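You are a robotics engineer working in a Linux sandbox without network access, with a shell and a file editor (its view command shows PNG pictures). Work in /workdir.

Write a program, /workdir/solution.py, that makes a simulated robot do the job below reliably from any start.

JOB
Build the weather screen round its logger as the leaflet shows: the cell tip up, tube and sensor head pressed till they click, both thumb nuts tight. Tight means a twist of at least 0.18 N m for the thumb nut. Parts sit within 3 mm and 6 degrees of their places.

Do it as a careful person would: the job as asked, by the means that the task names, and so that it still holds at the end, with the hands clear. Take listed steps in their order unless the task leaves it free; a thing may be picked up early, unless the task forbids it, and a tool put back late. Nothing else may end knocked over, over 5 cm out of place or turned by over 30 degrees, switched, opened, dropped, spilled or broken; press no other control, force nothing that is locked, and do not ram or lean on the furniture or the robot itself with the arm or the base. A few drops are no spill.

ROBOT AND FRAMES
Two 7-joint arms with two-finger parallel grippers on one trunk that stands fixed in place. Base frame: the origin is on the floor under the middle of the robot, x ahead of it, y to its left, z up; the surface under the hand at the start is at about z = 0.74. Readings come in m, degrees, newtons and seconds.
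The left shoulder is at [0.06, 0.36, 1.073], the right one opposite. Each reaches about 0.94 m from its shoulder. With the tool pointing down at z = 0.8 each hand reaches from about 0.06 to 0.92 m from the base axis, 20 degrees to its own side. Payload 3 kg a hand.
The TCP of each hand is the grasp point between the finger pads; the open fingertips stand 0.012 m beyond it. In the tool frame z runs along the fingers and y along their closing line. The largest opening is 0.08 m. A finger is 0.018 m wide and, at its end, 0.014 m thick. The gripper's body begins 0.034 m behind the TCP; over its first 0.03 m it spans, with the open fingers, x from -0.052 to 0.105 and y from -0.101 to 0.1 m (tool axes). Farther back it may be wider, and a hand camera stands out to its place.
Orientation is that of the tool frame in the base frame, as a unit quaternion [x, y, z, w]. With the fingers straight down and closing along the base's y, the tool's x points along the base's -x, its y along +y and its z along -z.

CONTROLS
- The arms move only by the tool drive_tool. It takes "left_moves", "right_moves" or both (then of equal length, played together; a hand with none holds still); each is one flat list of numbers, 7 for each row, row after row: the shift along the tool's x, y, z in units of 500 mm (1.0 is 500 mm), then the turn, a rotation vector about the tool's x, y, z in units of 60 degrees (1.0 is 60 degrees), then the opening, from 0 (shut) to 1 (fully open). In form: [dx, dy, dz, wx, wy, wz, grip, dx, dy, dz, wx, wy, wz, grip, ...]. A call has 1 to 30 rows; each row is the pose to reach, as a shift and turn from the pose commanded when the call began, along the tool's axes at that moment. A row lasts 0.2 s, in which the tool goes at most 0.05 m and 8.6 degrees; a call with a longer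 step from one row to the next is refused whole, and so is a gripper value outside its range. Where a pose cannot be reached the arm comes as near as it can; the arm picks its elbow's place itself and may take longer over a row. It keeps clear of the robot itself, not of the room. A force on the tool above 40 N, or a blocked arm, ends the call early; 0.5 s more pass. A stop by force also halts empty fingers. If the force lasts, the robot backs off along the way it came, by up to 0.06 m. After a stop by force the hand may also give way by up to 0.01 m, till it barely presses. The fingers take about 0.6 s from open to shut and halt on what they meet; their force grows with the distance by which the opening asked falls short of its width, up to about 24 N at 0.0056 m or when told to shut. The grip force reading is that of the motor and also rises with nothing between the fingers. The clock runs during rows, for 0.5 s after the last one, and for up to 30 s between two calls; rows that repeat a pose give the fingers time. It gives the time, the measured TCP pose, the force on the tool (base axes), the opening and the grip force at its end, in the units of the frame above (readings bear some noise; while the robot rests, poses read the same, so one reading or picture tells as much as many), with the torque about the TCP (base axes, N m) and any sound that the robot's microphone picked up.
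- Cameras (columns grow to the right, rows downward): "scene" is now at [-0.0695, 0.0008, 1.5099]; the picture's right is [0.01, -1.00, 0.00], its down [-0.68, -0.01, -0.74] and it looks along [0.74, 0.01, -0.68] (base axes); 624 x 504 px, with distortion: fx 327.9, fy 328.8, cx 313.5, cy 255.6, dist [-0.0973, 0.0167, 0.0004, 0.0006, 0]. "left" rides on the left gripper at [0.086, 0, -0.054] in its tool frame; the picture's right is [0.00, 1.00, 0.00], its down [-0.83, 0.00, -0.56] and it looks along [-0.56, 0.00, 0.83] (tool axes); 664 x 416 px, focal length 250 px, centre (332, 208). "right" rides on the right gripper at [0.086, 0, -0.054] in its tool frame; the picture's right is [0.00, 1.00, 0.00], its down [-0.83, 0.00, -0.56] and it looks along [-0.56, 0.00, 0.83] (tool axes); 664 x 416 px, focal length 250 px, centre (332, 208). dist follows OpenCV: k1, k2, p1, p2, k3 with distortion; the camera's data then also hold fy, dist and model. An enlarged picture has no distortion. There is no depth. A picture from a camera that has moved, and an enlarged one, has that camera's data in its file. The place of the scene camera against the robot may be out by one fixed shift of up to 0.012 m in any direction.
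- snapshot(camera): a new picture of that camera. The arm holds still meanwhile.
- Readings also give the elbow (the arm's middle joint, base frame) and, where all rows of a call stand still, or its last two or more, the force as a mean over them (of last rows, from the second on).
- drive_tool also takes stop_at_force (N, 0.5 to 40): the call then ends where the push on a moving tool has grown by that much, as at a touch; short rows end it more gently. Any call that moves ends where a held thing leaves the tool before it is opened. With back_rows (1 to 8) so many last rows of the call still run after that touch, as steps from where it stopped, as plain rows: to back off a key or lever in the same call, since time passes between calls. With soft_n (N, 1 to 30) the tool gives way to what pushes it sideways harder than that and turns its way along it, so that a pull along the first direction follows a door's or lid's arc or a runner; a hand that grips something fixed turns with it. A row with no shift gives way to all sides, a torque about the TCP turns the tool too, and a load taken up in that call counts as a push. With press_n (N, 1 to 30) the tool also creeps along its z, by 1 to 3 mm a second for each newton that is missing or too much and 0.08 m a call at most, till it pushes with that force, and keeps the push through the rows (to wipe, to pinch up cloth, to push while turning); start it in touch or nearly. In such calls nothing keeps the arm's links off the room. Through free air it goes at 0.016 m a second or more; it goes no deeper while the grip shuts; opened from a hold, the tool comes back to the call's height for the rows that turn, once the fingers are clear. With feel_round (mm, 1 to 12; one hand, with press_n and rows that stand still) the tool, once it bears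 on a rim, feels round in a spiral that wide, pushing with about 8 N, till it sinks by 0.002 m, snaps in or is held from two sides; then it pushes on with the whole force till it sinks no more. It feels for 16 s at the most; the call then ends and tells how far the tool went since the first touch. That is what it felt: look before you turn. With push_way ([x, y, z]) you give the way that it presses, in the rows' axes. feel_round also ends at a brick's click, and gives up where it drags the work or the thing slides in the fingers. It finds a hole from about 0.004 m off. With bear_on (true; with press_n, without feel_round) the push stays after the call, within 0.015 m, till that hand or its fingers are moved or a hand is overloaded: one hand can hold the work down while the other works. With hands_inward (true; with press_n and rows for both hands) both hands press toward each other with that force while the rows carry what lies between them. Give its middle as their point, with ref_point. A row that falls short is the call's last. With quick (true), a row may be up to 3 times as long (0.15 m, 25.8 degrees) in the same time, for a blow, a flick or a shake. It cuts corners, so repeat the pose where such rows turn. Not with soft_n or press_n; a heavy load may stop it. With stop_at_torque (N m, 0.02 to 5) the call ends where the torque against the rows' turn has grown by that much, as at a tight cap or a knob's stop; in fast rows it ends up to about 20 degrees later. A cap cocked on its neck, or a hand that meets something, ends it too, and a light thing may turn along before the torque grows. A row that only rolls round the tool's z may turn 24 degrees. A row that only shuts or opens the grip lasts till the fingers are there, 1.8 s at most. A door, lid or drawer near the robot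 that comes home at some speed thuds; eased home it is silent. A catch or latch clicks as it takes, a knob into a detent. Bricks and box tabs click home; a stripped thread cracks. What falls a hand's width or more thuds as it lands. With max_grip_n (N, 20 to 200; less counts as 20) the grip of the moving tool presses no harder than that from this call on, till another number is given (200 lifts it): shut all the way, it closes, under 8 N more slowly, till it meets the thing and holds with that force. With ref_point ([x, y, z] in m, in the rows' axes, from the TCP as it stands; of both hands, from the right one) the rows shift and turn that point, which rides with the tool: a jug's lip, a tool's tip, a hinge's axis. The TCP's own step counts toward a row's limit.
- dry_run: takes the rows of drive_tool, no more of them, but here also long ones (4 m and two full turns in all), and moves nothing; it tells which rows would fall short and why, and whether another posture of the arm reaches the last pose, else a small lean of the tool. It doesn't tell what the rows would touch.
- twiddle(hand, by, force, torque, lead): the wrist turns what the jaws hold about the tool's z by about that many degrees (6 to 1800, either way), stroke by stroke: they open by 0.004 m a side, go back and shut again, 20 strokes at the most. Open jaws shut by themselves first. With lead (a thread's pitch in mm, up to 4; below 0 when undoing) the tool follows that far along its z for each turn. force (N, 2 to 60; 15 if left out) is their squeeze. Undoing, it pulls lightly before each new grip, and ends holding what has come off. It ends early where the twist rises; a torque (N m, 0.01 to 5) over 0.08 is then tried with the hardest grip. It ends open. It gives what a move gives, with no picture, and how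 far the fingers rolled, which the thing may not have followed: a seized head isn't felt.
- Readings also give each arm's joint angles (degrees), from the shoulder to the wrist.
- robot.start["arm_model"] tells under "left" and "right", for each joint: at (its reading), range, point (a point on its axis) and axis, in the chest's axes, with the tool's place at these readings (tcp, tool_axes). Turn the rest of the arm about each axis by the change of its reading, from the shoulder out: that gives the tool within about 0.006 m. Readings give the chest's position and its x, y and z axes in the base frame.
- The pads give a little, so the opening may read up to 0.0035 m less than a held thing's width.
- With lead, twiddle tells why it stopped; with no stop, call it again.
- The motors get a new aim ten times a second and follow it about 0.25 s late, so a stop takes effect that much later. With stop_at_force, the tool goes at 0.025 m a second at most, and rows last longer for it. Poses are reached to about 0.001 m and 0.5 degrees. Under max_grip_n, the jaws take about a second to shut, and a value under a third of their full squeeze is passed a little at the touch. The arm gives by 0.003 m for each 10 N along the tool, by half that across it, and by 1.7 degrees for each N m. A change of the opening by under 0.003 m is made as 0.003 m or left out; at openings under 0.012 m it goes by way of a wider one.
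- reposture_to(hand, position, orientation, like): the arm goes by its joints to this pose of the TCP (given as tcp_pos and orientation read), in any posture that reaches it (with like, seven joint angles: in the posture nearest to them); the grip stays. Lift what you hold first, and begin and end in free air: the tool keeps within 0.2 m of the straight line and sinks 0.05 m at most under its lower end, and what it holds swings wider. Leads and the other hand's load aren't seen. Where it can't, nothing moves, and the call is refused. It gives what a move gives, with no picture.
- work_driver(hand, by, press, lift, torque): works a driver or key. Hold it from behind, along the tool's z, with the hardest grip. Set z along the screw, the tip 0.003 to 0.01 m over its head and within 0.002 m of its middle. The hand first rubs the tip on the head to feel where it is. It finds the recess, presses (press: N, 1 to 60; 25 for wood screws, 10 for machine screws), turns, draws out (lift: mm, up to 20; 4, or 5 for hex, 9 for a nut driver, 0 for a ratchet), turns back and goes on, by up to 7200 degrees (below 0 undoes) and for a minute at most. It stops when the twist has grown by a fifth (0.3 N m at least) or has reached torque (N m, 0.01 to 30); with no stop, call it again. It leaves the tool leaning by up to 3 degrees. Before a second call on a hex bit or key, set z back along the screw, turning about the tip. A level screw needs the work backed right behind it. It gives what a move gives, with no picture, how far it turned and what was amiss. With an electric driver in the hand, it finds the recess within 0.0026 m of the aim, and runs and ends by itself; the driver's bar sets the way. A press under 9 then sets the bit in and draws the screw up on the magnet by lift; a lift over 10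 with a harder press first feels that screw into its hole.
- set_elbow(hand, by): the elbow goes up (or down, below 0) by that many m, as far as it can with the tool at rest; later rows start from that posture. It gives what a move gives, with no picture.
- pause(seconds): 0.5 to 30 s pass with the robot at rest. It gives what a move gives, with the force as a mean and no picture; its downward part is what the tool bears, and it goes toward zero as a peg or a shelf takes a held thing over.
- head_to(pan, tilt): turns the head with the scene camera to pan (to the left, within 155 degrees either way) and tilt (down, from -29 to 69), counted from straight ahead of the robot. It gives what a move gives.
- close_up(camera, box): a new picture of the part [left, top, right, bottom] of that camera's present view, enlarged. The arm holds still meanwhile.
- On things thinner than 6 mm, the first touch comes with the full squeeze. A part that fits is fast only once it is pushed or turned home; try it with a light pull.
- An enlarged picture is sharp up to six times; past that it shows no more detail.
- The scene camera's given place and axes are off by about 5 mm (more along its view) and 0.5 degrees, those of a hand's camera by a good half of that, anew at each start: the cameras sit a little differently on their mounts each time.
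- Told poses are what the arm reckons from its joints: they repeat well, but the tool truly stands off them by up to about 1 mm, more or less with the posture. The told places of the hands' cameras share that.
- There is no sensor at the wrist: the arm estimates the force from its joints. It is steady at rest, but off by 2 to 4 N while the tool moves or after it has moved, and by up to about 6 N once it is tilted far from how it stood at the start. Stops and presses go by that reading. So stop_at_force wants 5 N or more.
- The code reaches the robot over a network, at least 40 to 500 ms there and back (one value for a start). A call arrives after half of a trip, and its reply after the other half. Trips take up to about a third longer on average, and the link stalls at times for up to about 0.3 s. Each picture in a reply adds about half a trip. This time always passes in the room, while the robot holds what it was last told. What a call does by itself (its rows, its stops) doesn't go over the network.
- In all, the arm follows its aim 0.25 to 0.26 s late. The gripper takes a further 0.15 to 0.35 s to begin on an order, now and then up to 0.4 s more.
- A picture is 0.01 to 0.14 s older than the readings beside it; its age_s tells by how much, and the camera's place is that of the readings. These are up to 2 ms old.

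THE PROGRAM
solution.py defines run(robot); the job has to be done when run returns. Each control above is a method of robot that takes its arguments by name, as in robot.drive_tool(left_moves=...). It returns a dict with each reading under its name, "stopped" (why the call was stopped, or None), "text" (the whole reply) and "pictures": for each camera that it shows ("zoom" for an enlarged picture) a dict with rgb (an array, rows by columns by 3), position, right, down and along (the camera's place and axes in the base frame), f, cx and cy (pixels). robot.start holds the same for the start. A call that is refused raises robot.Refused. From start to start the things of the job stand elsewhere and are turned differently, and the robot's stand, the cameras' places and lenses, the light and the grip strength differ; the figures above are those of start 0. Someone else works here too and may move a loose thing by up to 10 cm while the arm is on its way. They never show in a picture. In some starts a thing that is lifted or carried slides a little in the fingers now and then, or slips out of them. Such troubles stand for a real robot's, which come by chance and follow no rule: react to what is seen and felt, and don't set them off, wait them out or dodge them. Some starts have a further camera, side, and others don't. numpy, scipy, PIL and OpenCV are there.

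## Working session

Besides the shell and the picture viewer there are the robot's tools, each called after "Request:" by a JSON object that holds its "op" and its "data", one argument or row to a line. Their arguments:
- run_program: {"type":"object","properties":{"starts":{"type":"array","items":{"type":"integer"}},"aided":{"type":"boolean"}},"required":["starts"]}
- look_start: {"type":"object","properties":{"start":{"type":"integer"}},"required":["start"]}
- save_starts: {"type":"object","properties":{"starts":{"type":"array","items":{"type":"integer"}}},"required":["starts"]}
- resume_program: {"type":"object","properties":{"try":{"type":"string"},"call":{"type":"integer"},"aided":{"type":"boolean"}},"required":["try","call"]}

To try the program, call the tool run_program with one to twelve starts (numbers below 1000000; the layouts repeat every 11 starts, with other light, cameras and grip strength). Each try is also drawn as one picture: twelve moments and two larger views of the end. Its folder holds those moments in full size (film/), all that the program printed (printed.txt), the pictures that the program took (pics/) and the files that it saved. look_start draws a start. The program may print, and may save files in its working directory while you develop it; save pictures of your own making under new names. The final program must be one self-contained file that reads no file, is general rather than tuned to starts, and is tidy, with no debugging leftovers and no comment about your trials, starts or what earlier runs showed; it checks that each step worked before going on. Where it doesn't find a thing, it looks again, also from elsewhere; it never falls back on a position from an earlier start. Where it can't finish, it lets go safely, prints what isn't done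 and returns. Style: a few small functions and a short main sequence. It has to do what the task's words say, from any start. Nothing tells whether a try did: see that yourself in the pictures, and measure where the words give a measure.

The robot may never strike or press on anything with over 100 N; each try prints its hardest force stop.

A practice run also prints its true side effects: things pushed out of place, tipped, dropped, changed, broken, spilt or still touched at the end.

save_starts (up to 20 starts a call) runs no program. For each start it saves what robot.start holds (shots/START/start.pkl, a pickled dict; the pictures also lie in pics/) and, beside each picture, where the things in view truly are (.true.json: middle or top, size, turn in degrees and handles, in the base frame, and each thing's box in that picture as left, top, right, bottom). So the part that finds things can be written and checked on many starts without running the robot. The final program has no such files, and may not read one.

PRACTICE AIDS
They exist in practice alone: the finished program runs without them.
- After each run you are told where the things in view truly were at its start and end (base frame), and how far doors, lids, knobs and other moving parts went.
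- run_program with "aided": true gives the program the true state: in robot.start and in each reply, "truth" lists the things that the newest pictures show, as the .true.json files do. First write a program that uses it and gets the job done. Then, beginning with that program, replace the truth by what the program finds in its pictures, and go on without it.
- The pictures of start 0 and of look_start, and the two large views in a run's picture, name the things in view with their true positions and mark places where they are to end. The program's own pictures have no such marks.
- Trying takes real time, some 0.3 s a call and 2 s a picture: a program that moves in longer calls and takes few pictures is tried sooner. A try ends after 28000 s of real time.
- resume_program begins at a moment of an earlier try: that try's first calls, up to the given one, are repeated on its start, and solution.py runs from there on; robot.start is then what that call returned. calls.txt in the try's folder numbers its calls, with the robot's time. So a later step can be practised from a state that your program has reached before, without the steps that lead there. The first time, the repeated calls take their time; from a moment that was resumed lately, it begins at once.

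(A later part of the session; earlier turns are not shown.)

Request:
{"op": "run_program", "data": {
  "starts": [56,57,58,59,60,61,62,63,64,65,66,67]
}}

```text
start 56: the program ran to its end; ended at 1206 s after 506 calls; force stops 0; side effects: none; picture: runs/034_start56/film.png
truly, at the start (base frame, m): screen base middle [0.779, -0.007, 0.808], turned -94.0 degrees; louvre ring middle [0.675, 0.17, 0.752], turned -82.0 degrees; louvre ring middle [0.659, 0.363, 0.752], turned -94.0 degrees; louvre ring middle [0.866, 0.173, 0.752], turned -73.0 degrees; louvre ring middle [0.826, 0.351, 0.752], turned -78.0 degrees; screen roof middle [0.807, -0.199, 0.759], turned -79.0 degrees; spacer middle [0.633, -0.134, 0.757], turned -94.0 degrees; spacer middle [0.63, -0.184, 0.757], turned -94.0 degrees; spacer middle [0.626, -0.234, 0.757], turned -94.0 degrees; spacer middle [0.622, -0.284, 0.757], turned -94.0 degrees; spacer middle [0.618, -0.334, 0.757], turned -94.0 degrees; spacer middle [0.683, -0.138, 0.757], turned -94.0 degrees; spacer middle [0.679, -0.188, 0.757], turned -94.0 degrees; spacer middle [0.676, -0.238, 0.757], turned -94.0 degrees; spacer middle [0.672, -0.288, 0.757], turned -94.0 degrees; spacer middle [0.668, -0.337, 0.757], turned -94.0 degrees
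truly, at the end (base frame, m): screen base middle [0.778, -0.007, 0.808], turned -94.0 degrees; louvre ring middle [0.777, -0.007, 0.805], turned -94.0 degrees; louvre ring middle [0.778, -0.007, 0.842], turned -94.0 degrees; louvre ring middle [0.778, -0.007, 0.787], turned -93.0 degrees; louvre ring middle [0.778, -0.007, 0.824], turned -94.0 degrees; screen roof middle [0.779, -0.006, 0.868], turned -94.0 degrees; spacer middle [0.775, -0.049, 0.779], turned -77.0 degrees; spacer middle [0.775, -0.05, 0.797], turned -88.0 degrees; spacer middle [0.775, -0.05, 0.816], turned -87.0 degrees; spacer middle [0.775, -0.049, 0.834], turned -87.0 degrees; spacer middle [0.775, -0.049, 0.853], turned -54.0 degrees; spacer middle [0.781, 0.036, 0.779], turned -87.0 degrees; spacer middle [0.781, 0.036, 0.797], turned -87.0 degrees; spacer middle [0.781, 0.036, 0.816], turned -88.0 degrees; spacer middle [0.781, 0.036, 0.834], turned -88.0 degrees; spacer middle [0.781, 0.036, 0.853], turned -110.0 degrees
The weather screen is built.
cpu 35 []

start 57: the program ran to its end; ended at 1831 s after 783 calls; force stops 0; side effects: none; picture: runs/034_start57/film.png
truly, at the start (base frame, m): screen base middle [0.745, -0.023, 0.808], turned -98.0 degrees; louvre ring middle [0.665, 0.161, 0.752], turned -89.0 degrees; louvre ring middle [0.676, 0.346, 0.752], turned -96.0 degrees; louvre ring middle [0.896, 0.171, 0.752], turned -69.0 degrees; louvre ring middle [0.854, 0.384, 0.752], turned -100.0 degrees; screen roof middle [0.85, -0.205, 0.759], turned -106.0 degrees; spacer middle [0.603, -0.189, 0.757], turned -89.0 degrees; spacer middle [0.604, -0.239, 0.757], turned -89.0 degrees; spacer middle [0.605, -0.289, 0.757], turned -89.0 degrees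; spacer middle [0.606, -0.339, 0.757], turned -89.0 degrees; spacer middle [0.607, -0.389, 0.757], turned -89.0 degrees; spacer middle [0.653, -0.188, 0.757], turned -89.0 degrees; spacer middle [0.654, -0.238, 0.757], turned -89.0 degrees; spacer middle [0.655, -0.288, 0.757], turned -89.0 degrees; spacer middle [0.656, -0.338, 0.757], turned -89.0 degrees; spacer middle [0.657, -0.388, 0.757], turned -89.0 degrees
truly, at the end (base frame, m): screen base middle [0.745, -0.023, 0.808], turned -98.0 degrees; louvre ring middle [0.745, -0.024, 0.787], turned -98.0 degrees; louvre ring middle [0.745, -0.023, 0.823], turned -98.0 degrees; louvre ring middle [0.746, -0.023, 0.805], turned -98.0 degrees; louvre ring middle [0.746, -0.024, 0.841], turned -98.0 degrees; screen roof middle [0.85, -0.205, 0.759], turned -106.0 degrees; spacer middle [0.74, -0.066, 0.779], turned -90.0 degrees; spacer middle [0.739, -0.066, 0.797], turned -89.0 degrees; spacer middle [0.752, 0.019, 0.816], turned -88.0 degrees; spacer middle [0.751, 0.019, 0.852], turned -114.0 degrees; spacer middle [0.751, 0.019, 0.779], turned -90.0 degrees; spacer middle [0.751, 0.019, 0.797], turned -89.0 degrees; spacer middle [0.904, -0.268, 0.746], turned 45.0 degrees; spacer middle [0.739, -0.066, 0.816], turned -90.0 degrees; logger cell middle [0.746, -0.023, 0.863], turned -82.0 degrees; logger tube middle [0.745, -0.023, 0.818], turned -86.0 degrees
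Stopped, since no spacer was found within reach. Not done: g spacer, g roof, g nut, g nut, g nut, g nut
cpu 406 ['SETBACK the spacer slipped out of the fingers call 173', 'SETBACK no spacer was found within reach call 546', 'SETBACK the fingers did not close on the spacer call 608', 'SETBACK no spacer was found within reach call 720', 'SETBACK no spacer was found within reach call 781']

start 58: the program ran to its end; ended at 1022 s after 486 calls; force stops 0; side effects: none; picture: runs/034_start58/film.png
truly, at the start (base frame, m): screen base middle [0.77, -0.018, 0.808], turned -96.0 degrees; louvre ring middle [0.649, 0.16, 0.752], turned -82.0 degrees; louvre ring middle [0.669, 0.332, 0.752], turned -102.0 degrees; louvre ring middle [0.839, 0.166, 0.752], turned -78.0 degrees; louvre ring middle [0.856, 0.367, 0.752], turned -94.0 degrees; screen roof middle [0.848, -0.204, 0.759], turned -90.0 degrees; spacer middle [0.643, -0.163, 0.757], turned -100.0 degrees; spacer middle [0.634, -0.212, 0.757], turned -100.0 degrees; spacer middle [0.625, -0.262, 0.757], turned -100.0 degrees; spacer middle [0.616, -0.311, 0.757], turned -100.0 degrees; spacer middle [0.607, -0.36, 0.757], turned -100.0 degrees; spacer middle [0.693, -0.172, 0.757], turned -100.0 degrees; spacer middle [0.684, -0.221, 0.757], turned -100.0 degrees; spacer middle [0.675, -0.271, 0.757], turned -100.0 degrees; spacer middle [0.666, -0.32, 0.757], turned -100.0 degrees; spacer middle [0.657, -0.369, 0.757], turned -100.0 degrees
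truly, at the end (base frame, m): screen base middle [0.769, -0.018, 0.808], turned -97.0 degrees; louvre ring middle [0.77, -0.018, 0.805], turned -97.0 degrees; louvre ring middle [0.769, -0.018, 0.824], turned -97.0 degrees; louvre ring middle [0.769, -0.018, 0.787], turned -97.0 degrees; louvre ring middle [0.77, -0.018, 0.842], turned -97.0 degrees; screen roof middle [0.77, -0.018, 0.868], turned -97.0 degrees; spacer middle [0.764, -0.06, 0.779], turned -91.0 degrees; spacer middle [0.764, -0.06, 0.797], turned -92.0 degrees; spacer middle [0.764, -0.061, 0.816], turned -91.0 degrees; spacer middle [0.774, 0.025, 0.779], turned -91.0 degrees; spacer middle [0.774, 0.025, 0.797], turned -91.0 degrees; spacer middle [0.774, 0.025, 0.816], turned -91.0 degrees; logger cell middle [0.77, -0.017, 0.863], turned -117.0 degrees; thumb nut middle [0.774, 0.025, 0.882], turned -139.0 degrees; thumb nut middle [0.764, -0.06, 0.882], turned -147.0 degrees; spacer board middle [0.65, -0.264, 0.747], turned -101.0 degrees
The weather screen is built.
cpu 32 []

start 59: the program ran to its end; ended at 1042 s after 508 calls; force stops 0; side effects: none; picture: runs/034_start59/film.png
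truly, at the start (base frame, m): screen base middle [0.744, -0.012, 0.808], turned -79.0 degrees; louvre ring middle [0.647, 0.179, 0.752], turned -88.0 degrees; louvre ring middle [0.668, 0.364, 0.752], turned -122.0 degrees; louvre ring middle [0.835, 0.158, 0.752], turned -89.0 degrees; louvre ring middle [0.877, 0.33, 0.752], turned -103.0 degrees; screen roof middle [0.846, -0.205, 0.759], turned -105.0 degrees; spacer middle [0.625, -0.188, 0.757], turned -85.0 degrees; spacer middle [0.629, -0.238, 0.757], turned -85.0 degrees; spacer middle [0.634, -0.288, 0.757], turned -85.0 degrees; spacer middle [0.639, -0.337, 0.757], turned -85.0 degrees; spacer middle [0.643, -0.387, 0.757], turned -85.0 degrees; spacer middle [0.675, -0.183, 0.757], turned -85.0 degrees; spacer middle [0.679, -0.233, 0.757], turned -85.0 degrees; spacer middle [0.684, -0.283, 0.757], turned -85.0 degrees; spacer middle [0.688, -0.333, 0.757], turned -85.0 degrees; spacer middle [0.693, -0.383, 0.757], turned -85.0 degrees
truly, at the end (base frame, m): screen base middle [0.744, -0.012, 0.808], turned -80.0 degrees; louvre ring middle [0.744, -0.012, 0.805], turned -79.0 degrees; louvre ring middle [0.744, -0.011, 0.842], turned -80.0 degrees; louvre ring middle [0.744, -0.011, 0.787], turned -80.0 degrees; louvre ring middle [0.743, -0.011, 0.824], turned -79.0 degrees; screen roof middle [0.743, -0.011, 0.868], turned -80.0 degrees; spacer middle [0.751, -0.054, 0.779], turned -86.0 degrees; spacer middle [0.752, -0.053, 0.797], turned -90.0 degrees; spacer middle [0.736, 0.03, 0.779], turned -86.0 degrees; spacer middle [0.736, 0.031, 0.797], turned -86.0 degrees; spacer middle [0.736, 0.03, 0.816], turned -87.0 degrees; logger tube middle [0.744, -0.012, 0.818], turned -83.0 degrees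; thumb nut middle [0.736, 0.031, 0.882], turned -74.0 degrees; thumb nut middle [0.751, -0.054, 0.882], turned -118.0 degrees; spacer board middle [0.659, -0.285, 0.747], turned -85.0 degrees; logger board middle [0.846, -0.383, 0.753], turned -76.0 degrees
The weather screen is built.
cpu 36 []

start 60: the program ran to its end; ended at 1013 s after 486 calls; force stops 0; side effects: none; picture: runs/034_start60/film.png
truly, at the start (base frame, m): screen base middle [0.746, -0.008, 0.808], turned -89.0 degrees; louvre ring middle [0.658, 0.168, 0.752], turned -76.0 degrees; louvre ring middle [0.673, 0.34, 0.752], turned -93.0 degrees; louvre ring middle [0.84, 0.164, 0.752], turned -75.0 degrees; louvre ring middle [0.868, 0.375, 0.752], turned -79.0 degrees; screen roof middle [0.791, -0.255, 0.759], turned -90.0 degrees; spacer middle [0.617, -0.209, 0.757], turned -91.0 degrees; spacer middle [0.616, -0.259, 0.757], turned -91.0 degrees; spacer middle [0.615, -0.309, 0.757], turned -91.0 degrees; spacer middle [0.614, -0.359, 0.757], turned -91.0 degrees; spacer middle [0.613, -0.409, 0.757], turned -91.0 degrees; spacer middle [0.667, -0.21, 0.757], turned -91.0 degrees; spacer middle [0.666, -0.26, 0.757], turned -91.0 degrees; spacer middle [0.665, -0.31, 0.757], turned -91.0 degrees; spacer middle [0.664, -0.36, 0.757], turned -91.0 degrees; spacer middle [0.663, -0.41, 0.757], turned -91.0 degrees
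truly, at the end (base frame, m): screen base middle [0.746, -0.008, 0.808], turned -89.0 degrees; louvre ring middle [0.746, -0.009, 0.787], turned -89.0 degrees; louvre ring middle [0.746, -0.009, 0.824], turned -90.0 degrees; louvre ring middle [0.746, -0.009, 0.805], turned -89.0 degrees; louvre ring middle [0.746, -0.008, 0.842], turned -90.0 degrees; screen roof middle [0.746, -0.008, 0.868], turned -89.0 degrees; spacer middle [0.746, -0.051, 0.779], turned -90.0 degrees; spacer middle [0.746, -0.051, 0.797], turned -91.0 degrees; spacer middle [0.746, -0.052, 0.816], turned -91.0 degrees; spacer middle [0.746, -0.051, 0.834], turned -91.0 degrees; spacer middle [0.746, -0.051, 0.853], turned -75.0 degrees; spacer middle [0.746, 0.034, 0.779], turned -91.0 degrees; spacer middle [0.746, 0.034, 0.797], turned -91.0 degrees; spacer middle [0.746, 0.035, 0.816], turned -87.0 degrees; spacer middle [0.746, 0.034, 0.834], turned -88.0 degrees; spacer middle [0.745, 0.034, 0.853], turned -108.0 degrees
The weather screen is built.
cpu 32 []

start 61: the program ran to its end; ended at 1121 s after 537 calls; force stops 0; side effects: none; picture: runs/034_start61/film.png
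truly, at the start (base frame, m): screen base middle [0.788, -0.02, 0.808], turned -79.0 degrees; louvre ring middle [0.667, 0.161, 0.752], turned -81.0 degrees; louvre ring middle [0.666, 0.337, 0.752], turned -98.0 degrees; louvre ring middle [0.845, 0.17, 0.752], turned -70.0 degrees; louvre ring middle [0.826, 0.366, 0.752], turned -83.0 degrees; screen roof middle [0.808, -0.203, 0.759], turned -77.0 degrees; spacer middle [0.607, -0.129, 0.757], turned -88.0 degrees; spacer middle [0.609, -0.179, 0.757], turned -88.0 degrees; spacer middle [0.611, -0.229, 0.757], turned -88.0 degrees; spacer middle [0.613, -0.279, 0.757], turned -88.0 degrees; spacer middle [0.615, -0.329, 0.757], turned -88.0 degrees; spacer middle [0.657, -0.127, 0.757], turned -88.0 degrees; spacer middle [0.659, -0.177, 0.757], turned -88.0 degrees; spacer middle [0.661, -0.227, 0.757], turned -88.0 degrees; spacer middle [0.663, -0.277, 0.757], turned -88.0 degrees; spacer middle [0.665, -0.327, 0.757], turned -88.0 degrees
truly, at the end (base frame, m): screen base middle [0.789, -0.018, 0.808], turned -79.0 degrees; louvre ring middle [0.789, -0.018, 0.805], turned -79.0 degrees; louvre ring middle [0.789, -0.018, 0.824], turned -80.0 degrees; louvre ring middle [0.789, -0.018, 0.787], turned -79.0 degrees; louvre ring middle [0.789, -0.018, 0.842], turned -79.0 degrees; screen roof middle [0.789, -0.018, 0.868], turned -80.0 degrees; spacer middle [0.781, 0.024, 0.797], turned -93.0 degrees; spacer middle [0.797, -0.06, 0.797], turned -90.0 degrees; spacer middle [0.797, -0.061, 0.816], turned -89.0 degrees; spacer middle [0.781, 0.024, 0.779], turned -90.0 degrees; spacer middle [0.797, -0.061, 0.779], turned -92.0 degrees; spacer middle [0.781, 0.024, 0.816], turned -89.0 degrees;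 spacer middle [0.781, 0.024, 0.834], turned -89.0 degrees; logger cell middle [0.789, -0.018, 0.863], turned -63.0 degrees; logger tube middle [0.789, -0.018, 0.818], turned -63.0 degrees; sensor head middle [0.789, -0.018, 0.869], turned -80.0 degrees
The weather screen is built.
cpu 52 []

start 62: the program ran to its end; ended at 1070 s after 527 calls; force stops 0; side effects: none; picture: runs/034_start62/film.png
truly, at the start (base frame, m): screen base middle [0.746, -0.009, 0.808], turned -84.0 degrees; louvre ring middle [0.675, 0.17, 0.752], turned -82.0 degrees; louvre ring middle [0.688, 0.368, 0.752], turned -90.0 degrees; louvre ring middle [0.845, 0.17, 0.752], turned -70.0 degrees; louvre ring middle [0.851, 0.389, 0.752], turned -76.0 degrees; screen roof middle [0.859, -0.219, 0.759], turned -81.0 degrees; spacer middle [0.656, -0.149, 0.757], turned -97.0 degrees; spacer middle [0.651, -0.199, 0.757], turned -97.0 degrees; spacer middle [0.645, -0.249, 0.757], turned -97.0 degrees; spacer middle [0.639, -0.298, 0.757], turned -97.0 degrees; spacer middle [0.634, -0.348, 0.757], turned -97.0 degrees; spacer middle [0.706, -0.155, 0.757], turned -97.0 degrees; spacer middle [0.7, -0.205, 0.757], turned -97.0 degrees; spacer middle [0.695, -0.254, 0.757], turned -97.0 degrees; spacer middle [0.689, -0.304, 0.757], turned -97.0 degrees; spacer middle [0.683, -0.354, 0.757], turned -97.0 degrees
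truly, at the end (base frame, m): screen base middle [0.746, -0.009, 0.808], turned -83.0 degrees; louvre ring middle [0.746, -0.009, 0.787], turned -83.0 degrees; louvre ring middle [0.746, -0.01, 0.824], turned -84.0 degrees; louvre ring middle [0.746, -0.009, 0.805], turned -83.0 degrees; louvre ring middle [0.746, -0.009, 0.842], turned -83.0 degrees; screen roof middle [0.745, -0.008, 0.868], turned -84.0 degrees; spacer middle [0.75, -0.052, 0.779], turned -88.0 degrees; spacer middle [0.75, -0.052, 0.797], turned -89.0 degrees; spacer middle [0.75, -0.052, 0.816], turned -89.0 degrees; spacer middle [0.741, 0.033, 0.779], turned -111.0 degrees; spacer middle [0.741, 0.034, 0.797], turned -90.0 degrees; spacer middle [0.741, 0.033, 0.816], turned -89.0 degrees; thumb nut middle [0.741, 0.034, 0.882], turned -148.0 degrees; thumb nut middle [0.75, -0.052, 0.882], turned -146.0 degrees; spacer board middle [0.67, -0.251, 0.747], turned -97.0 degrees; logger board middle [0.844, -0.421, 0.753], turned -102.0 degrees
The weather screen is built.
cpu 40 ['SETBACK the roof slipped out of the fingers call 391']

start 63: the program ran to its end; ended at 1099 s after 532 calls; force stops 0; side effects: none; picture: runs/034_start63/film.png
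truly, at the start (base frame, m): screen base middle [0.743, -0.029, 0.808], turned -89.0 degrees; louvre ring middle [0.645, 0.143, 0.752], turned -78.0 degrees; louvre ring middle [0.689, 0.346, 0.752], turned -91.0 degrees; louvre ring middle [0.84, 0.16, 0.752], turned -90.0 degrees; louvre ring middle [0.912, 0.319, 0.752], turned -80.0 degrees; screen roof middle [0.818, -0.226, 0.759], turned -60.0 degrees; spacer middle [0.627, -0.169, 0.757], turned -91.0 degrees; spacer middle [0.626, -0.219, 0.757], turned -91.0 degrees; spacer middle [0.626, -0.269, 0.757], turned -91.0 degrees; spacer middle [0.625, -0.319, 0.757], turned -91.0 degrees; spacer middle [0.625, -0.369, 0.757], turned -91.0 degrees; spacer middle [0.677, -0.17, 0.757], turned -91.0 degrees; spacer middle [0.676, -0.22, 0.757], turned -91.0 degrees; spacer middle [0.676, -0.27, 0.757], turned -91.0 degrees; spacer middle [0.675, -0.32, 0.757], turned -91.0 degrees; spacer middle [0.675, -0.37, 0.757], turned -91.0 degrees
truly, at the end (base frame, m): screen base middle [0.743, -0.029, 0.808], turned -89.0 degrees; louvre ring middle [0.744, -0.029, 0.787], turned -89.0 degrees; louvre ring middle [0.743, -0.029, 0.824], turned -89.0 degrees; louvre ring middle [0.743, -0.029, 0.805], turned -89.0 degrees; louvre ring middle [0.743, -0.029, 0.842], turned -89.0 degrees; screen roof middle [0.743, -0.028, 0.868], turned -90.0 degrees; spacer middle [0.743, -0.071, 0.779], turned -90.0 degrees; spacer middle [0.744, -0.071, 0.797], turned -91.0 degrees; spacer middle [0.744, -0.072, 0.816], turned -90.0 degrees; spacer middle [0.742, 0.014, 0.779], turned -91.0 degrees; spacer middle [0.742, 0.014, 0.797], turned -90.0 degrees; spacer middle [0.743, 0.014, 0.816], turned -91.0 degrees; logger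 cell middle [0.743, -0.029, 0.863], turned -104.0 degrees; thumb nut middle [0.742, 0.014, 0.882], turned -150.0 degrees; thumb nut middle [0.744, -0.072, 0.882], turned -151.0 degrees; spacer board middle [0.651, -0.27, 0.747], turned -91.0 degrees
The weather screen is built.
cpu 41 ['SETBACK the nut slipped out of the fingers call 445']

start 64: the program ran to its end; ended at 1133 s after 498 calls; force stops 0; side effects: none; picture: runs/034_start64/film.png
truly, at the start (base frame, m): screen base middle [0.754, -0.026, 0.808], turned -102.0 degrees; louvre ring middle [0.671, 0.173, 0.752], turned -92.0 degrees; louvre ring middle [0.656, 0.35, 0.752], turned -105.0 degrees; louvre ring middle [0.839, 0.171, 0.752], turned -69.0 degrees; louvre ring middle [0.85, 0.378, 0.752], turned -101.0 degrees; screen roof middle [0.913, -0.172, 0.759], turned -89.0 degrees; spacer middle [0.646, -0.2, 0.757], turned -100.0 degrees; spacer middle [0.638, -0.25, 0.757], turned -100.0 degrees; spacer middle [0.63, -0.299, 0.757], turned -100.0 degrees; spacer middle [0.621, -0.348, 0.757], turned -100.0 degrees; spacer middle [0.613, -0.398, 0.757], turned -100.0 degrees; spacer middle [0.695, -0.209, 0.757], turned -100.0 degrees; spacer middle [0.687, -0.258, 0.757], turned -100.0 degrees; spacer middle [0.679, -0.307, 0.757], turned -100.0 degrees; spacer middle [0.671, -0.357, 0.757], turned -100.0 degrees; spacer middle [0.662, -0.406, 0.757], turned -100.0 degrees
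truly, at the end (base frame, m): screen base middle [0.754, -0.025, 0.808], turned -101.0 degrees; louvre ring middle [0.754, -0.026, 0.805], turned -101.0 degrees; louvre ring middle [0.754, -0.026, 0.824], turned -101.0 degrees; louvre ring middle [0.754, -0.025, 0.787], turned -101.0 degrees; louvre ring middle [0.754, -0.026, 0.842], turned -101.0 degrees; screen roof middle [0.755, -0.025, 0.868], turned -102.0 degrees; spacer middle [0.746, -0.068, 0.779], turned -90.0 degrees; spacer middle [0.745, -0.068, 0.797], turned -91.0 degrees; spacer middle [0.746, -0.068, 0.816], turned -91.0 degrees; spacer middle [0.746, -0.068, 0.834], turned -97.0 degrees; spacer middle [0.745, -0.067, 0.853], turned -61.0 degrees; spacer middle [0.762, 0.017, 0.779], turned -91.0 degrees; spacer middle [0.762, 0.017, 0.797], turned -91.0 degrees; spacer middle [0.762, 0.017, 0.816], turned -90.0 degrees; spacer middle [0.762, 0.016, 0.834], turned -91.0 degrees; spacer middle [0.762, 0.017, 0.853], turned -45.0 degrees
The weather screen is built.
cpu 34 []

start 65: the program ran to its end; ended at 1156 s after 497 calls; force stops 0; side effects: none; picture: runs/034_start65/film.png
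truly, at the start (base frame, m): screen base middle [0.742, -0.019, 0.808], turned -92.0 degrees; louvre ring middle [0.647, 0.152, 0.752], turned -85.0 degrees; louvre ring middle [0.668, 0.37, 0.752], turned -120.0 degrees; louvre ring middle [0.828, 0.157, 0.752], turned -74.0 degrees; louvre ring middle [0.855, 0.377, 0.752], turned -91.0 degrees; screen roof middle [0.881, -0.247, 0.759], turned -100.0 degrees; spacer middle [0.658, -0.185, 0.757], turned -98.0 degrees; spacer middle [0.651, -0.235, 0.757], turned -98.0 degrees; spacer middle [0.644, -0.284, 0.757], turned -98.0 degrees; spacer middle [0.637, -0.334, 0.757], turned -98.0 degrees; spacer middle [0.63, -0.383, 0.757], turned -98.0 degrees; spacer middle [0.707, -0.192, 0.757], turned -98.0 degrees; spacer middle [0.7, -0.242, 0.757], turned -98.0 degrees; spacer middle [0.693, -0.291, 0.757], turned -98.0 degrees; spacer middle [0.686, -0.341, 0.757], turned -98.0 degrees; spacer middle [0.679, -0.39, 0.757], turned -98.0 degrees
truly, at the end (base frame, m): screen base middle [0.742, -0.019, 0.808], turned -92.0 degrees; louvre ring middle [0.743, -0.018, 0.787], turned -92.0 degrees; louvre ring middle [0.743, -0.018, 0.824], turned -92.0 degrees; louvre ring middle [0.743, -0.018, 0.805], turned -92.0 degrees; louvre ring middle [0.743, -0.018, 0.842], turned -93.0 degrees; screen roof middle [0.742, -0.018, 0.868], turned -93.0 degrees; spacer middle [0.741, -0.062, 0.779], turned -89.0 degrees; spacer middle [0.741, -0.061, 0.797], turned -90.0 degrees; spacer middle [0.744, 0.025, 0.779], turned -90.0 degrees; spacer middle [0.744, 0.024, 0.797], turned -90.0 degrees; spacer middle [0.744, 0.024, 0.816], turned -90.0 degrees; logger tube middle [0.742, -0.019, 0.818], turned -90.0 degrees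; thumb nut middle [0.744, 0.024, 0.882], turned -135.0 degrees; thumb nut middle [0.741, -0.062, 0.882], turned -127.0 degrees; spacer board middle [0.668, -0.288, 0.747], turned -98.0 degrees; logger board middle [0.844, -0.398, 0.753], turned -90.0 degrees
The weather screen is built.
cpu 34 []

start 66: the program ran to its end; ended at 1360 s after 583 calls; force stops 0; side effects: none; picture: runs/034_start66/film.png
truly, at the start (base frame, m): screen base middle [0.764, -0.023, 0.808], turned -74.0 degrees; louvre ring middle [0.648, 0.175, 0.752], turned -85.0 degrees; louvre ring middle [0.671, 0.38, 0.752], turned -109.0 degrees; louvre ring middle [0.82, 0.162, 0.752], turned -72.0 degrees; louvre ring middle [0.86, 0.353, 0.752], turned -105.0 degrees; screen roof middle [0.806, -0.226, 0.759], turned -79.0 degrees; spacer middle [0.603, -0.176, 0.757], turned -87.0 degrees; spacer middle [0.606, -0.226, 0.757], turned -87.0 degrees; spacer middle [0.609, -0.276, 0.757], turned -87.0 degrees; spacer middle [0.612, -0.326, 0.757], turned -87.0 degrees; spacer middle [0.615, -0.376, 0.757], turned -87.0 degrees; spacer middle [0.653, -0.173, 0.757], turned -87.0 degrees; spacer middle [0.656, -0.223, 0.757], turned -87.0 degrees; spacer middle [0.659, -0.273, 0.757], turned -87.0 degrees; spacer middle [0.662, -0.323, 0.757], turned -87.0 degrees; spacer middle [0.665, -0.373, 0.757], turned -87.0 degrees
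truly, at the end (base frame, m): screen base middle [0.764, -0.023, 0.808], turned -74.0 degrees; louvre ring middle [0.764, -0.024, 0.805], turned -74.0 degrees; louvre ring middle [0.764, -0.023, 0.842], turned -74.0 degrees; louvre ring middle [0.764, -0.023, 0.787], turned -75.0 degrees; louvre ring middle [0.764, -0.023, 0.824], turned -75.0 degrees; screen roof middle [0.763, -0.023, 0.868], turned -75.0 degrees; spacer middle [0.775, -0.065, 0.779], turned -88.0 degrees; spacer middle [0.775, -0.065, 0.797], turned -87.0 degrees; spacer middle [0.775, -0.065, 0.816], turned -87.0 degrees; spacer middle [0.775, -0.065, 0.834], turned -91.0 degrees; spacer middle [0.775, -0.065, 0.853], turned -137.0 degrees; spacer middle [0.752, 0.018, 0.779], turned -89.0 degrees; spacer middle [0.752, 0.018, 0.797], turned -87.0 degrees; spacer middle [0.752, 0.018, 0.816], turned -88.0 degrees; spacer middle [0.752, 0.018, 0.834], turned -90.0 degrees; spacer middle [0.752, 0.018, 0.853], turned -120.0 degrees
The weather screen is built.
cpu 57 ['SETBACK the ring slipped out of the fingers call 273', 'SETBACK the tube slipped out of the fingers call 320', 'SETBACK the roof slipped out of the fingers call 460']

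start 67: the program ran to its end; ended at 1030 s after 501 calls; force stops 0; side effects: none; picture: runs/034_start67/film.png
truly, at the start (base frame, m): screen base middle [0.779, -0.007, 0.808], turned -94.0 degrees; louvre ring middle [0.675, 0.17, 0.752], turned -82.0 degrees; louvre ring middle [0.659, 0.364, 0.752], turned -94.0 degrees; louvre ring middle [0.866, 0.174, 0.752], turned -73.0 degrees; louvre ring middle [0.826, 0.351, 0.752], turned -78.0 degrees; screen roof middle [0.807, -0.198, 0.759], turned -79.0 degrees; spacer middle [0.634, -0.134, 0.757], turned -94.0 degrees; spacer middle [0.63, -0.184, 0.757], turned -94.0 degrees; spacer middle [0.626, -0.234, 0.757], turned -94.0 degrees; spacer middle [0.622, -0.283, 0.757], turned -94.0 degrees; spacer middle [0.618, -0.333, 0.757], turned -94.0 degrees; spacer middle [0.683, -0.138, 0.757], turned -94.0 degrees; spacer middle [0.68, -0.188, 0.757], turned -94.0 degrees; spacer middle [0.676, -0.237, 0.757], turned -94.0 degrees; spacer middle [0.672, -0.287, 0.757], turned -94.0 degrees; spacer middle [0.668, -0.337, 0.757], turned -94.0 degrees
truly, at the end (base frame, m): screen base middle [0.779, -0.007, 0.808], turned -94.0 degrees; louvre ring middle [0.779, -0.006, 0.805], turned -94.0 degrees; louvre ring middle [0.778, -0.007, 0.842], turned -94.0 degrees; louvre ring middle [0.779, -0.008, 0.787], turned -94.0 degrees; louvre ring middle [0.779, -0.007, 0.824], turned -94.0 degrees; screen roof middle [0.779, -0.006, 0.868], turned -94.0 degrees; spacer middle [0.775, -0.05, 0.779], turned -83.0 degrees; spacer middle [0.776, -0.05, 0.797], turned -87.0 degrees; spacer middle [0.775, -0.05, 0.816], turned -87.0 degrees; spacer middle [0.775, -0.05, 0.834], turned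 -87.0 degrees; spacer middle [0.781, 0.036, 0.779], turned -86.0 degrees; spacer middle [0.782, 0.036, 0.797], turned -87.0 degrees; spacer middle [0.782, 0.036, 0.816], turned -88.0 degrees; spacer middle [0.782, 0.036, 0.834], turned -88.0 degrees; spacer middle [0.782, 0.036, 0.853], turned -110.0 degrees; logger cell middle [0.779, -0.007, 0.863], turned -112.0 degrees
The weather screen is built.
cpu 34 []
```

```bash
cd /workdir && python dev/brief.py 034
```

```text
== 034_start56
12 tube #279: p s(8,-1,2) s L17.0>15.3 snap | 13 cell #304: p s h1.0 | 14 head #323: p s snap | 19 nut #425: p s(-3,-1,3) s L9.0>2.9 s(4,-0,-1) s | 20 nut #456: 480 480 480 480 280T | 21 nut #480: 480 480 480 480 242T
== 034_start57
6 spacer #162: p thud 
     SETBACK the spacer slipped out of the fingers call 173 survey survey survey survey hinf | 12 tube #307: p s L16.3>14.2 snap | 13 cell #329: fit193:staq0.35 survey p s | 14 head #350: p s snap | 16 spacer #389: fit234:staq0.41 fit235:lyiq0.45 fit236:staq0.16 fit237:lyiq0.42 fit238:staq0.11 fit239:lyiq0.14 survey fit240:staq0.18 fit241:lyiq0.39 survey fit242:staq0.22 fit243:lyiq0.45 fit244:staq0.42 survey pNone survey pNone fit247:staq0.16 fit248:lyiq0.31 survey pNone fit249:staq0.24 fit250:lyiq0.38 survey pNone fit251:staq0.26 fit252:lyiq0.35 fit253:staq0.13 fit255:staq0.37 fit257:staq0.21 fit258:lyiq0.42 fit259:staq0.44 fit261:staq0.19 fit263:staq0.35 survey pNone pNone fit265:staq0.49 fit267:staq0.41 fit269:staq0.29 fit270:lyiq0.40 fit271:staq0.46 fit273:staq0.22 fit274:lyiq0.39 survey pNone p fit275:staq0.16 fit276:lyiq0.45 fit277:staq0.17 fit278:lyiq0.33 fit279:staq0.44 fit281:staq0.27 fit282:lyiq0.37 fit283:staq0.31 fit284:lyiq0.32 fit285:staq0.45 fit287:staq0.35 survey pNone survey pNone fit289:staq0.16 fit290:lyiq0.40 survey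 pNone fit291:staq0.31 fit292:lyiq0.44 fit293:staq0.45 survey pNone survey pNone fit295:staq0.32 fit297:staq0.20 fit298:lyiq0.29 survey pNone fit299:staq0.24 fit300:lyiq0.42 fit301:staq0.08 fit302:lyiq0.33 fit303:staq0.28 fit304:lyiq0.33 fit305:staq0.31 survey pNone fit307:staq0.25 fit308:lyiq0.37 fit309:staq0.20 fit311:staq0.31 fit313:staq0.18 fit315:staq0.16 fit317:staq0.43 fit319:staq0.20 survey pNone pNone pNone fit321:staq0.34 fit325:staq0.36 fit326:lyiq0.37 fit327:staq0.30 fit328:lyiq0.46 fit329:staq0.31 fit330:lyiq0.47 survey pNone fit331:staq0.42 survey pNone fit333:staq0.44 fit334:lyiq0.48 survey pNone fit335:staq0.41 fit337:staq0.46 fit339:staq0.30 survey pNone p pNone p fit343:staq0.49 pNone pNone fit345:staq0.16 fit346:lyiq0.40 fit347:staq0.13 fit348:lyiq0.29 survey pNone pNone fit349:staq0.18 fit350:lyiq0.32 survey pNone pNone fit351:staq0.28 fit352:lyiq0.46 fit353:staq0.42 survey pNone pNone survey pNone pNone fit356:staq0.14 fit357:lyiq0.32 survey pNone pNone fit358:staq0.32 fit359:lyiq0.40 fit360:staq0.09 fit361:lyiq0.40 survey pNone pNone fit362:staq0.25 fit363:lyiq0.39 fit364:staq0.08 fit366:staq0.35 fit368:staq0.32 fit370:staq0.44 fit372:staq0.22 fit374:staq0.26 fit375:lyiq0.48 survey pNone pNone pNone pNone fit376:staq0.44 fit378:staq0.30 fit379:lyiq0.42 fit380:staq0.36 fit382:staq0.27 fit384:staq0.36 fit385:lyiq0.45 survey pNone pNone fit386:staq0.39 survey pNone pNone survey pNone pNone fit388:staq0.44 fit390:staq0.39 survey pNone pNone fit392:staq0.31 fit393:lyiq0.38 fit394:staq0.45 fit396:staq0.39 fit397:lyiq0.46 fit398:staq0.28 fit399:lyiq0.37 fit400:staq0.22 fit401:lyiq0.47 fit402:staq0.41 fit404:staq0.23 fit405:lyiq0.35 fit406:staq0.27 fit407:lyiq0.40 fit408:staq0.36 fit409:lyiq0.38 fit410:staq0.35 survey pNone p fit412:staq0.39 fit414:staq0.38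 fit416:staq0.31 fit417:lyiq0.45 fit418:staq0.41 fit420:staq0.34 fit421:lyiq0.45 fit422:staq0.42 fit423:lyiq0.47 fit424:staq0.38 fit425:lyiq0.45 fit426:staq0.35 fit427:lyiq0.44 fit428:staq0.36 fit429:lyiq0.42 fit430:staq0.39 fit432:staq0.46 fit434:staq0.32 fit435:lyiq0.46 survey pNone pNone fit436:staq0.13 fit437:lyiq0.26 fit438:staq0.10 fit439:lyiq0.40 survey pNone pNone fit440:staq0.21 fit441:lyiq0.35 survey pNone pNone fit442:staq0.31 fit443:lyiq0.42 fit444:staq0.41 survey pNone pNone survey pNone pNone fit447:staq0.14 fit448:lyiq0.34 survey pNone pNone fit449:staq0.26 fit450:lyiq0.43 fit451:staq0.14 fit452:lyiq0.47 fit453:staq0.22 fit454:lyiq0.42 survey pNone pNone fit455:staq0.44 fit456:lyiq0.48 fit457:staq0.42 fit459:staq0.14 fit461:staq0.44 fit463:staq0.18 fit465:staq0.18 fit466:lyiq0.42 fit467:staq0.14 survey pNone pNone pNone fit469:staq0.46 fit471:staq0.38 fit473:staq0.41 fit475:staq0.30 fit476:lyiq0.48 fit477:staq0.42 fit478:lyiq0.41 survey pNone pNone fit479:staq0.49 survey pNone pNone survey pNone pNone fit481:staq0.40 fit482:lyiq0.48 fit483:staq0.46 fit485:staq0.41 fit486:lyiq0.49 survey pNone pNone fit487:staq0.31 fit488:lyiq0.34 fit489:staq0.30 fit490:lyiq0.36 fit491:staq0.41 fit493:staq0.38 fit494:lyiq0.43 fit495:staq0.35 fit496:lyiq0.38 fit497:staq0.20 fit499:staq0.32 fit500:lyiq0.37 fit501:staq0.26 fit503:staq0.36 fit505:staq0.30 fit506:lyiq0.35 fit507:staq0.32 fit508:lyiq0.34 survey pNone pNone fit509:staq0.27 fit510:lyiq0.48 fit513:staq0.42 fit515:staq0.26 fit517:staq0.49 survey pNone pNone fit519:staq0.47 fit521:staq0.31 fit522:lyiq0.40 fit523:staq0.32 fit524:lyiq0.44 fit525:staq0.23 fit526:lyiq0.42 fit527:staq0.35 fit528:lyiq0.42 fit529:staq0.34 fit530:lyiq0.41 fit531:staq0.45 fit533:staq0.41 fit535:staq0.43 fit537:staq0.30 fit538:lyiq0.35 fit539:staq0.30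 fit540:lyiq0.31 fit541:staq0.34 fit542:lyiq0.48 survey pNone pNone 
     SETBACK no spacer was found within reach call 546 survey survey survey survey hinf | 16 spacer #564: pNone survey pNone fit551:staq0.15 fit552:lyiq0.46 survey pNone fit553:staq0.30 fit555:staq0.39 survey pNone pNone survey pNone pNone fit558:staq0.28 fit559:lyiq0.30 survey pNone pNone fit560:staq0.37 fit561:lyiq0.39 fit562:staq0.35 fit564:staq0.27 fit565:lyiq0.35 survey pNone pNone fit566:staq0.24 fit567:lyiq0.38 fit568:staq0.37 fit570:staq0.21 fit572:staq0.14 fit576:staq0.19 fit577:lyiq0.49 survey pNone pNone fit580:staq0.47 fit582:staq0.36 fit584:staq0.40 fit586:staq0.23 fit587:lyiq0.47 survey pNone pNone fit588:staq0.42 survey pNone pNone survey pNone pNone fit590:staq0.44 fit591:lyiq0.47 fit592:staq0.46 survey pNone pNone fit594:staq0.28 fit595:lyiq0.41 fit596:staq0.41 fit597:lyiq0.42 fit598:staq0.39 fit600:staq0.28 fit601:lyiq0.38 fit602:staq0.23 fit604:staq0.45 fit606:staq0.30 fit607:lyiq0.36 fit608:staq0.46 fit610:staq0.34 fit611:lyiq0.36 fit612:staq0.31 fit613:lyiq0.41 fit614:staq0.31 survey pNone p fit616:staq0.30 pNone p fit618:staq0.37 L22.3>20.3 
     SETBACK the fingers did not close on the spacer call 608 survey survey survey survey hinf | 16 spacer #627: pNone fit628:staq0.40 fit629:lyiq0.49 fit630:staq0.11 fit631:lyiq0.20 fit632:staq0.22 fit633:lyiq0.42 survey pNone fit634:staq0.15 fit635:lyiq0.42 survey pNone fit636:staq0.35 fit637:lyiq0.41 fit638:staq0.42 survey pNone pNone survey pNone pNone fit640:staq0.42 fit642:staq0.09 fit643:lyiq0.33 survey pNone pNone fit644:staq0.20 fit645:lyiq0.39 fit646:staq0.36 fit647:lyiq0.46 fit648:staq0.31 fit649:lyiq0.41 survey pNone pNone fit650:staq0.26 fit651:lyiq0.47 fit652:staq0.14 fit654:staq0.37 fit656:staq0.31 fit657:lyiq0.43 fit658:staq0.20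 fit662:staq0.18 survey pNone pNone fit666:staq0.32 fit670:staq0.33 fit672:staq0.16 survey pNone pNone fit674:staq0.49 survey pNone pNone survey pNone pNone fit676:staq0.40 fit677:lyiq0.47 survey pNone pNone fit680:staq0.28 fit681:lyiq0.39 fit682:staq0.44 fit684:staq0.44 fit686:staq0.22 fit688:staq0.40 fit689:lyiq0.41 fit690:staq0.27 fit691:lyiq0.32 fit692:staq0.45 fit694:staq0.27 fit695:lyiq0.37 fit696:staq0.35 fit697:lyiq0.35 fit698:staq0.26 fit699:lyiq0.38 fit700:staq0.41 survey pNone p pNone p fit704:staq0.44 pNone pNone p fit706:staq0.32 fit707:lyiq0.41 fit708:staq0.36 fit710:staq0.41 fit711:lyiq0.41 fit712:staq0.24 fit713:lyiq0.48 fit714:staq0.39 fit716:staq0.34 fit717:lyiq0.41 fit718:staq0.37 fit720:staq0.27 fit721:lyiq0.42 fit722:staq0.26 fit723:lyiq0.41 fit724:staq0.34 fit725:lyiq0.47 fit726:staq0.38 fit727:lyiq0.45 fit728:staq0.47 survey pNone pNone fit730:staq0.43 survey pNone pNone fit732:staq0.15 fit733:lyiq0.34 survey pNone pNone fit734:staq0.32 fit735:lyiq0.45 fit736:staq0.47 survey pNone pNone survey pNone pNone fit738:staq0.39 fit740:staq0.15 fit741:lyiq0.32 survey pNone pNone fit742:staq0.33 fit743:lyiq0.35 fit744:staq0.23 fit745:lyiq0.40 survey pNone pNone fit746:staq0.28 fit747:lyiq0.44 fit748:staq0.15 fit750:staq0.35 fit752:staq0.45 fit754:staq0.16 fit755:lyiq0.45 survey pNone pNone fit756:staq0.49 fit758:staq0.48 fit760:staq0.25 fit761:lyiq0.46 fit762:staq0.38 fit764:staq0.33 survey pNone pNone fit766:staq0.46 survey pNone pNone survey pNone pNone fit768:staq0.41 fit770:staq0.45 survey pNone pNone fit772:staq0.28 fit773:lyiq0.37 fit774:staq0.34 fit775:lyiq0.36 fit778:staq0.40 fit780:staq0.39 fit782:staq0.24 fit784:staq0.28 fit785:lyiq0.34 fit788:staq0.28 fit789:lyiq0.36 fit790:staq0.28 fit791:lyiq0.38 fit792:staq0.30 fit793:lyiq0.37 survey pNone pNone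 fit794:staq0.43 fit797:staq0.35 fit798:lyiq0.45 fit799:staq0.27 survey pNone pNone pNone fit803:staq0.24 fit804:lyiq0.34 fit805:staq0.36 fit807:staq0.36 fit808:lyiq0.43 fit809:staq0.30 fit810:lyiq0.32 fit811:staq0.23 fit812:lyiq0.44 fit813:staq0.28 fit814:lyiq0.36 fit815:staq0.26 fit816:lyiq0.41 fit817:staq0.35 fit818:lyiq0.37 fit819:staq0.24 fit820:lyiq0.38 fit821:staq0.31 fit822:lyiq0.28 fit823:staq0.26 fit824:lyiq0.32 survey pNone pNone pNone 
     SETBACK no spacer was found within reach call 720 survey survey survey survey hinf | 16 spacer #739: pNone pNone fit833:staq0.07 fit834:lyiq0.27 fit835:staq0.13 fit836:lyiq0.15 survey pNone pNone fit837:staq0.16 fit838:lyiq0.32 fit839:staq0.34 survey pNone pNone fit841:staq0.39 fit842:lyiq0.42 fit843:staq0.46 survey pNone pNone pNone survey pNone pNone pNone fit846:staq0.19 fit847:lyiq0.29 survey pNone pNone pNone fit848:staq0.23 fit849:lyiq0.38 fit850:staq0.11 fit851:lyiq0.45 fit852:staq0.35 fit853:lyiq0.49 survey pNone pNone pNone fit854:staq0.47 fit855:lyiq0.44 fit856:staq0.17 fit858:staq0.39 fit860:staq0.40 fit862:staq0.21 fit863:lyiq0.44 fit864:staq0.23 fit866:staq0.35 survey pNone pNone pNone pNone pNone fit868:staq0.49 fit870:staq0.30 fit872:staq0.42 fit874:staq0.26 fit876:staq0.34 fit878:staq0.35 survey pNone pNone pNone pNone fit880:staq0.46 survey pNone pNone pNone pNone survey pNone pNone pNone pNone fit882:staq0.41 fit883:lyiq0.49 fit884:staq0.46 survey pNone pNone pNone pNone fit886:staq0.28 fit887:lyiq0.38 fit888:staq0.27 fit889:lyiq0.34 fit890:staq0.34 fit891:lyiq0.37 fit892:staq0.20 fit893:lyiq0.48 fit894:staq0.47 fit896:staq0.31 fit897:lyiq0.41 fit898:staq0.32 fit900:staq0.41 fit902:staq0.46 fit903:lyiq0.46 fit904:staq0.28 fit905:lyiq0.38 fit906:staq0.31 fit907:lyiq0.37 survey pNone pNone pNone pNone fit908:staq0.35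 fit909:lyiq0.44 fit912:staq0.24 fit914:staq0.27 fit915:lyiq0.45 fit916:staq0.24 fit918:staq0.30 survey pNone pNone pNone pNone fit922:staq0.30 fit923:lyiq0.42 fit924:staq0.41 fit925:lyiq0.37 fit926:staq0.30 fit927:lyiq0.42 fit928:staq0.30 fit929:lyiq0.44 fit930:staq0.30 fit931:lyiq0.38 fit932:staq0.14 fit933:lyiq0.44 fit934:staq0.20 fit935:lyiq0.39 fit936:staq0.45 fit938:staq0.35 fit939:lyiq0.36 fit940:staq0.28 fit941:lyiq0.37 fit942:staq0.32 fit943:lyiq0.48 survey pNone pNone pNone pNone 
     SETBACK no spacer was found within reach call 781
== 034_start58
12 tube #278: p fit169:lyiq0.45 s L16.9>14.9 snap h-1.0 | 14 head #319: p s snap | 20 nut #436: 480 480 480 480 255T | 21 nut #460: 480 480 480 480 242T
== 034_start59
12 tube #286: p fit189:lyiq0.48 s(4,2,2) L17.5>15.7 snap h-0.9 | 14 head #331: p s snap | 19 nut #437: p s(-1,-0,3) s L2.2>0.2 | 20 nut #458: 480 480 480 480 221T | 21 nut #483: 480 480 480 480 241T
== 034_start60
12 tube #278: p fit167:lyiq0.47 s(-4,1,0) L17.3>15.3 snap h-0.9 | 14 head #319: p s L12.7>10.7 snap | 19 nut #417: p s L2.2>0.0 | 20 nut #435: 480 480 480 480 265T | 21 nut #460: 480 480 480 480 242T
== 034_start61
0 spacer #41: p s(0,0,-3) s | 11 ring #265: p s L8.6>4.5 s | 12 tube #292: p fit199:staq0.37 pNone survey pNone survey pNone survey p pNone survey pNone survey pNone fit210:staq0.36 survey p fit215:lyiq0.47 s L16.7>14.3 snap | 14 head #356: p s L13.1>11.3 snap | 19 nut #458: p s(-2,0,2) s L8.8>3.9 s L8.6>4.2 feel(-1.7,-0.2,-5.7) | 20 nut #487: 480 480 480 480 255T | 21 nut #511: 480 480 480 480 232T
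== 034_start62
12 tube #281: p s(3,-0,1) L17.3>15.6 snap | 14 head #321: p s snap | 17 roof #381: p 
     SETBACK the roof slipped out of the fingers call 391 survey survey survey survey hinf | 19 nut #447: p s(-4,-0,2) s L8.5>2.4 s L8.5>2.8 feel(-3.7,-0.4,-6.6) | 20 nut #477: 480 480 480 480 265T | 21 nut #502: 480 480 480 480 242T
== 034_start63
8 ring #204: p s L34.3>13.5 s | 11 ring #272: p s h-0.9 | 12 tube #292: p s s s L16.2>13.0 snap h-1.0 | 14 head #338: p s snap | 19 nut #438: p 
     SETBACK the nut slipped out of the fingers call 445 survey survey survey survey hinf | 20 nut #483: 480 480 480 480 255T | 21 nut #507: 480 480 480 480 242T
== 034_start64
12 tube #278: p fit169:lyiq0.46 s(6,1,2) s L17.0>15.0 snap h-0.9 | 14 head #322: p s L12.3>10.5 snap | 15 spacer #342: p s L18.5>10.3 s s L8.8>5.1 feel(-0.7,-0.9,-30.2) | 20 nut #446: 480 480 480 480 slow 255T | 21 nut #473: 480 480 480 480 242T
== 034_start65
12 tube #281: p fit167:lyiq0.47 s(0,0,4) s L17.0>12.3 snap | 14 head #326: p s snap | 20 nut #447: 480 480 480 480 255T | 21 nut #472: 480 480 480 480 242T
== 034_start66
0 spacer #42: p s h-1.0 | 11 ring #262: p 
     SETBACK the ring slipped out of the fingers call 273 survey survey survey survey hinf | 12 tube #310: p 
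     SETBACK the tube slipped out of the fingers call 320 survey survey survey survey hinf | 12 tube #339: p s(6,-0,2) s L17.3>15.7 snap | 14 head #381: p s L13.2>6.7 s s snap | 17 roof #450: p 
     SETBACK the roof slipped out of the fingers call 460 survey survey survey survey hinf | 19 nut #516: p s L3.1>1.4 | 20 nut #534: 480 480 480 480 281T | 21 nut #558: 480 480 480 480 242T
== 034_start67
2 ring #82: p s h-1.0 | 12 tube #286: p fit189:lyiq0.41 s(3,-0,2) snap | 14 head #330: p s snap | 19 nut #430: p s(0,-0,3) | 20 nut #448: 480 480 480 480 255 2T | 21 nut #476: 480 480 480 480 242T
```

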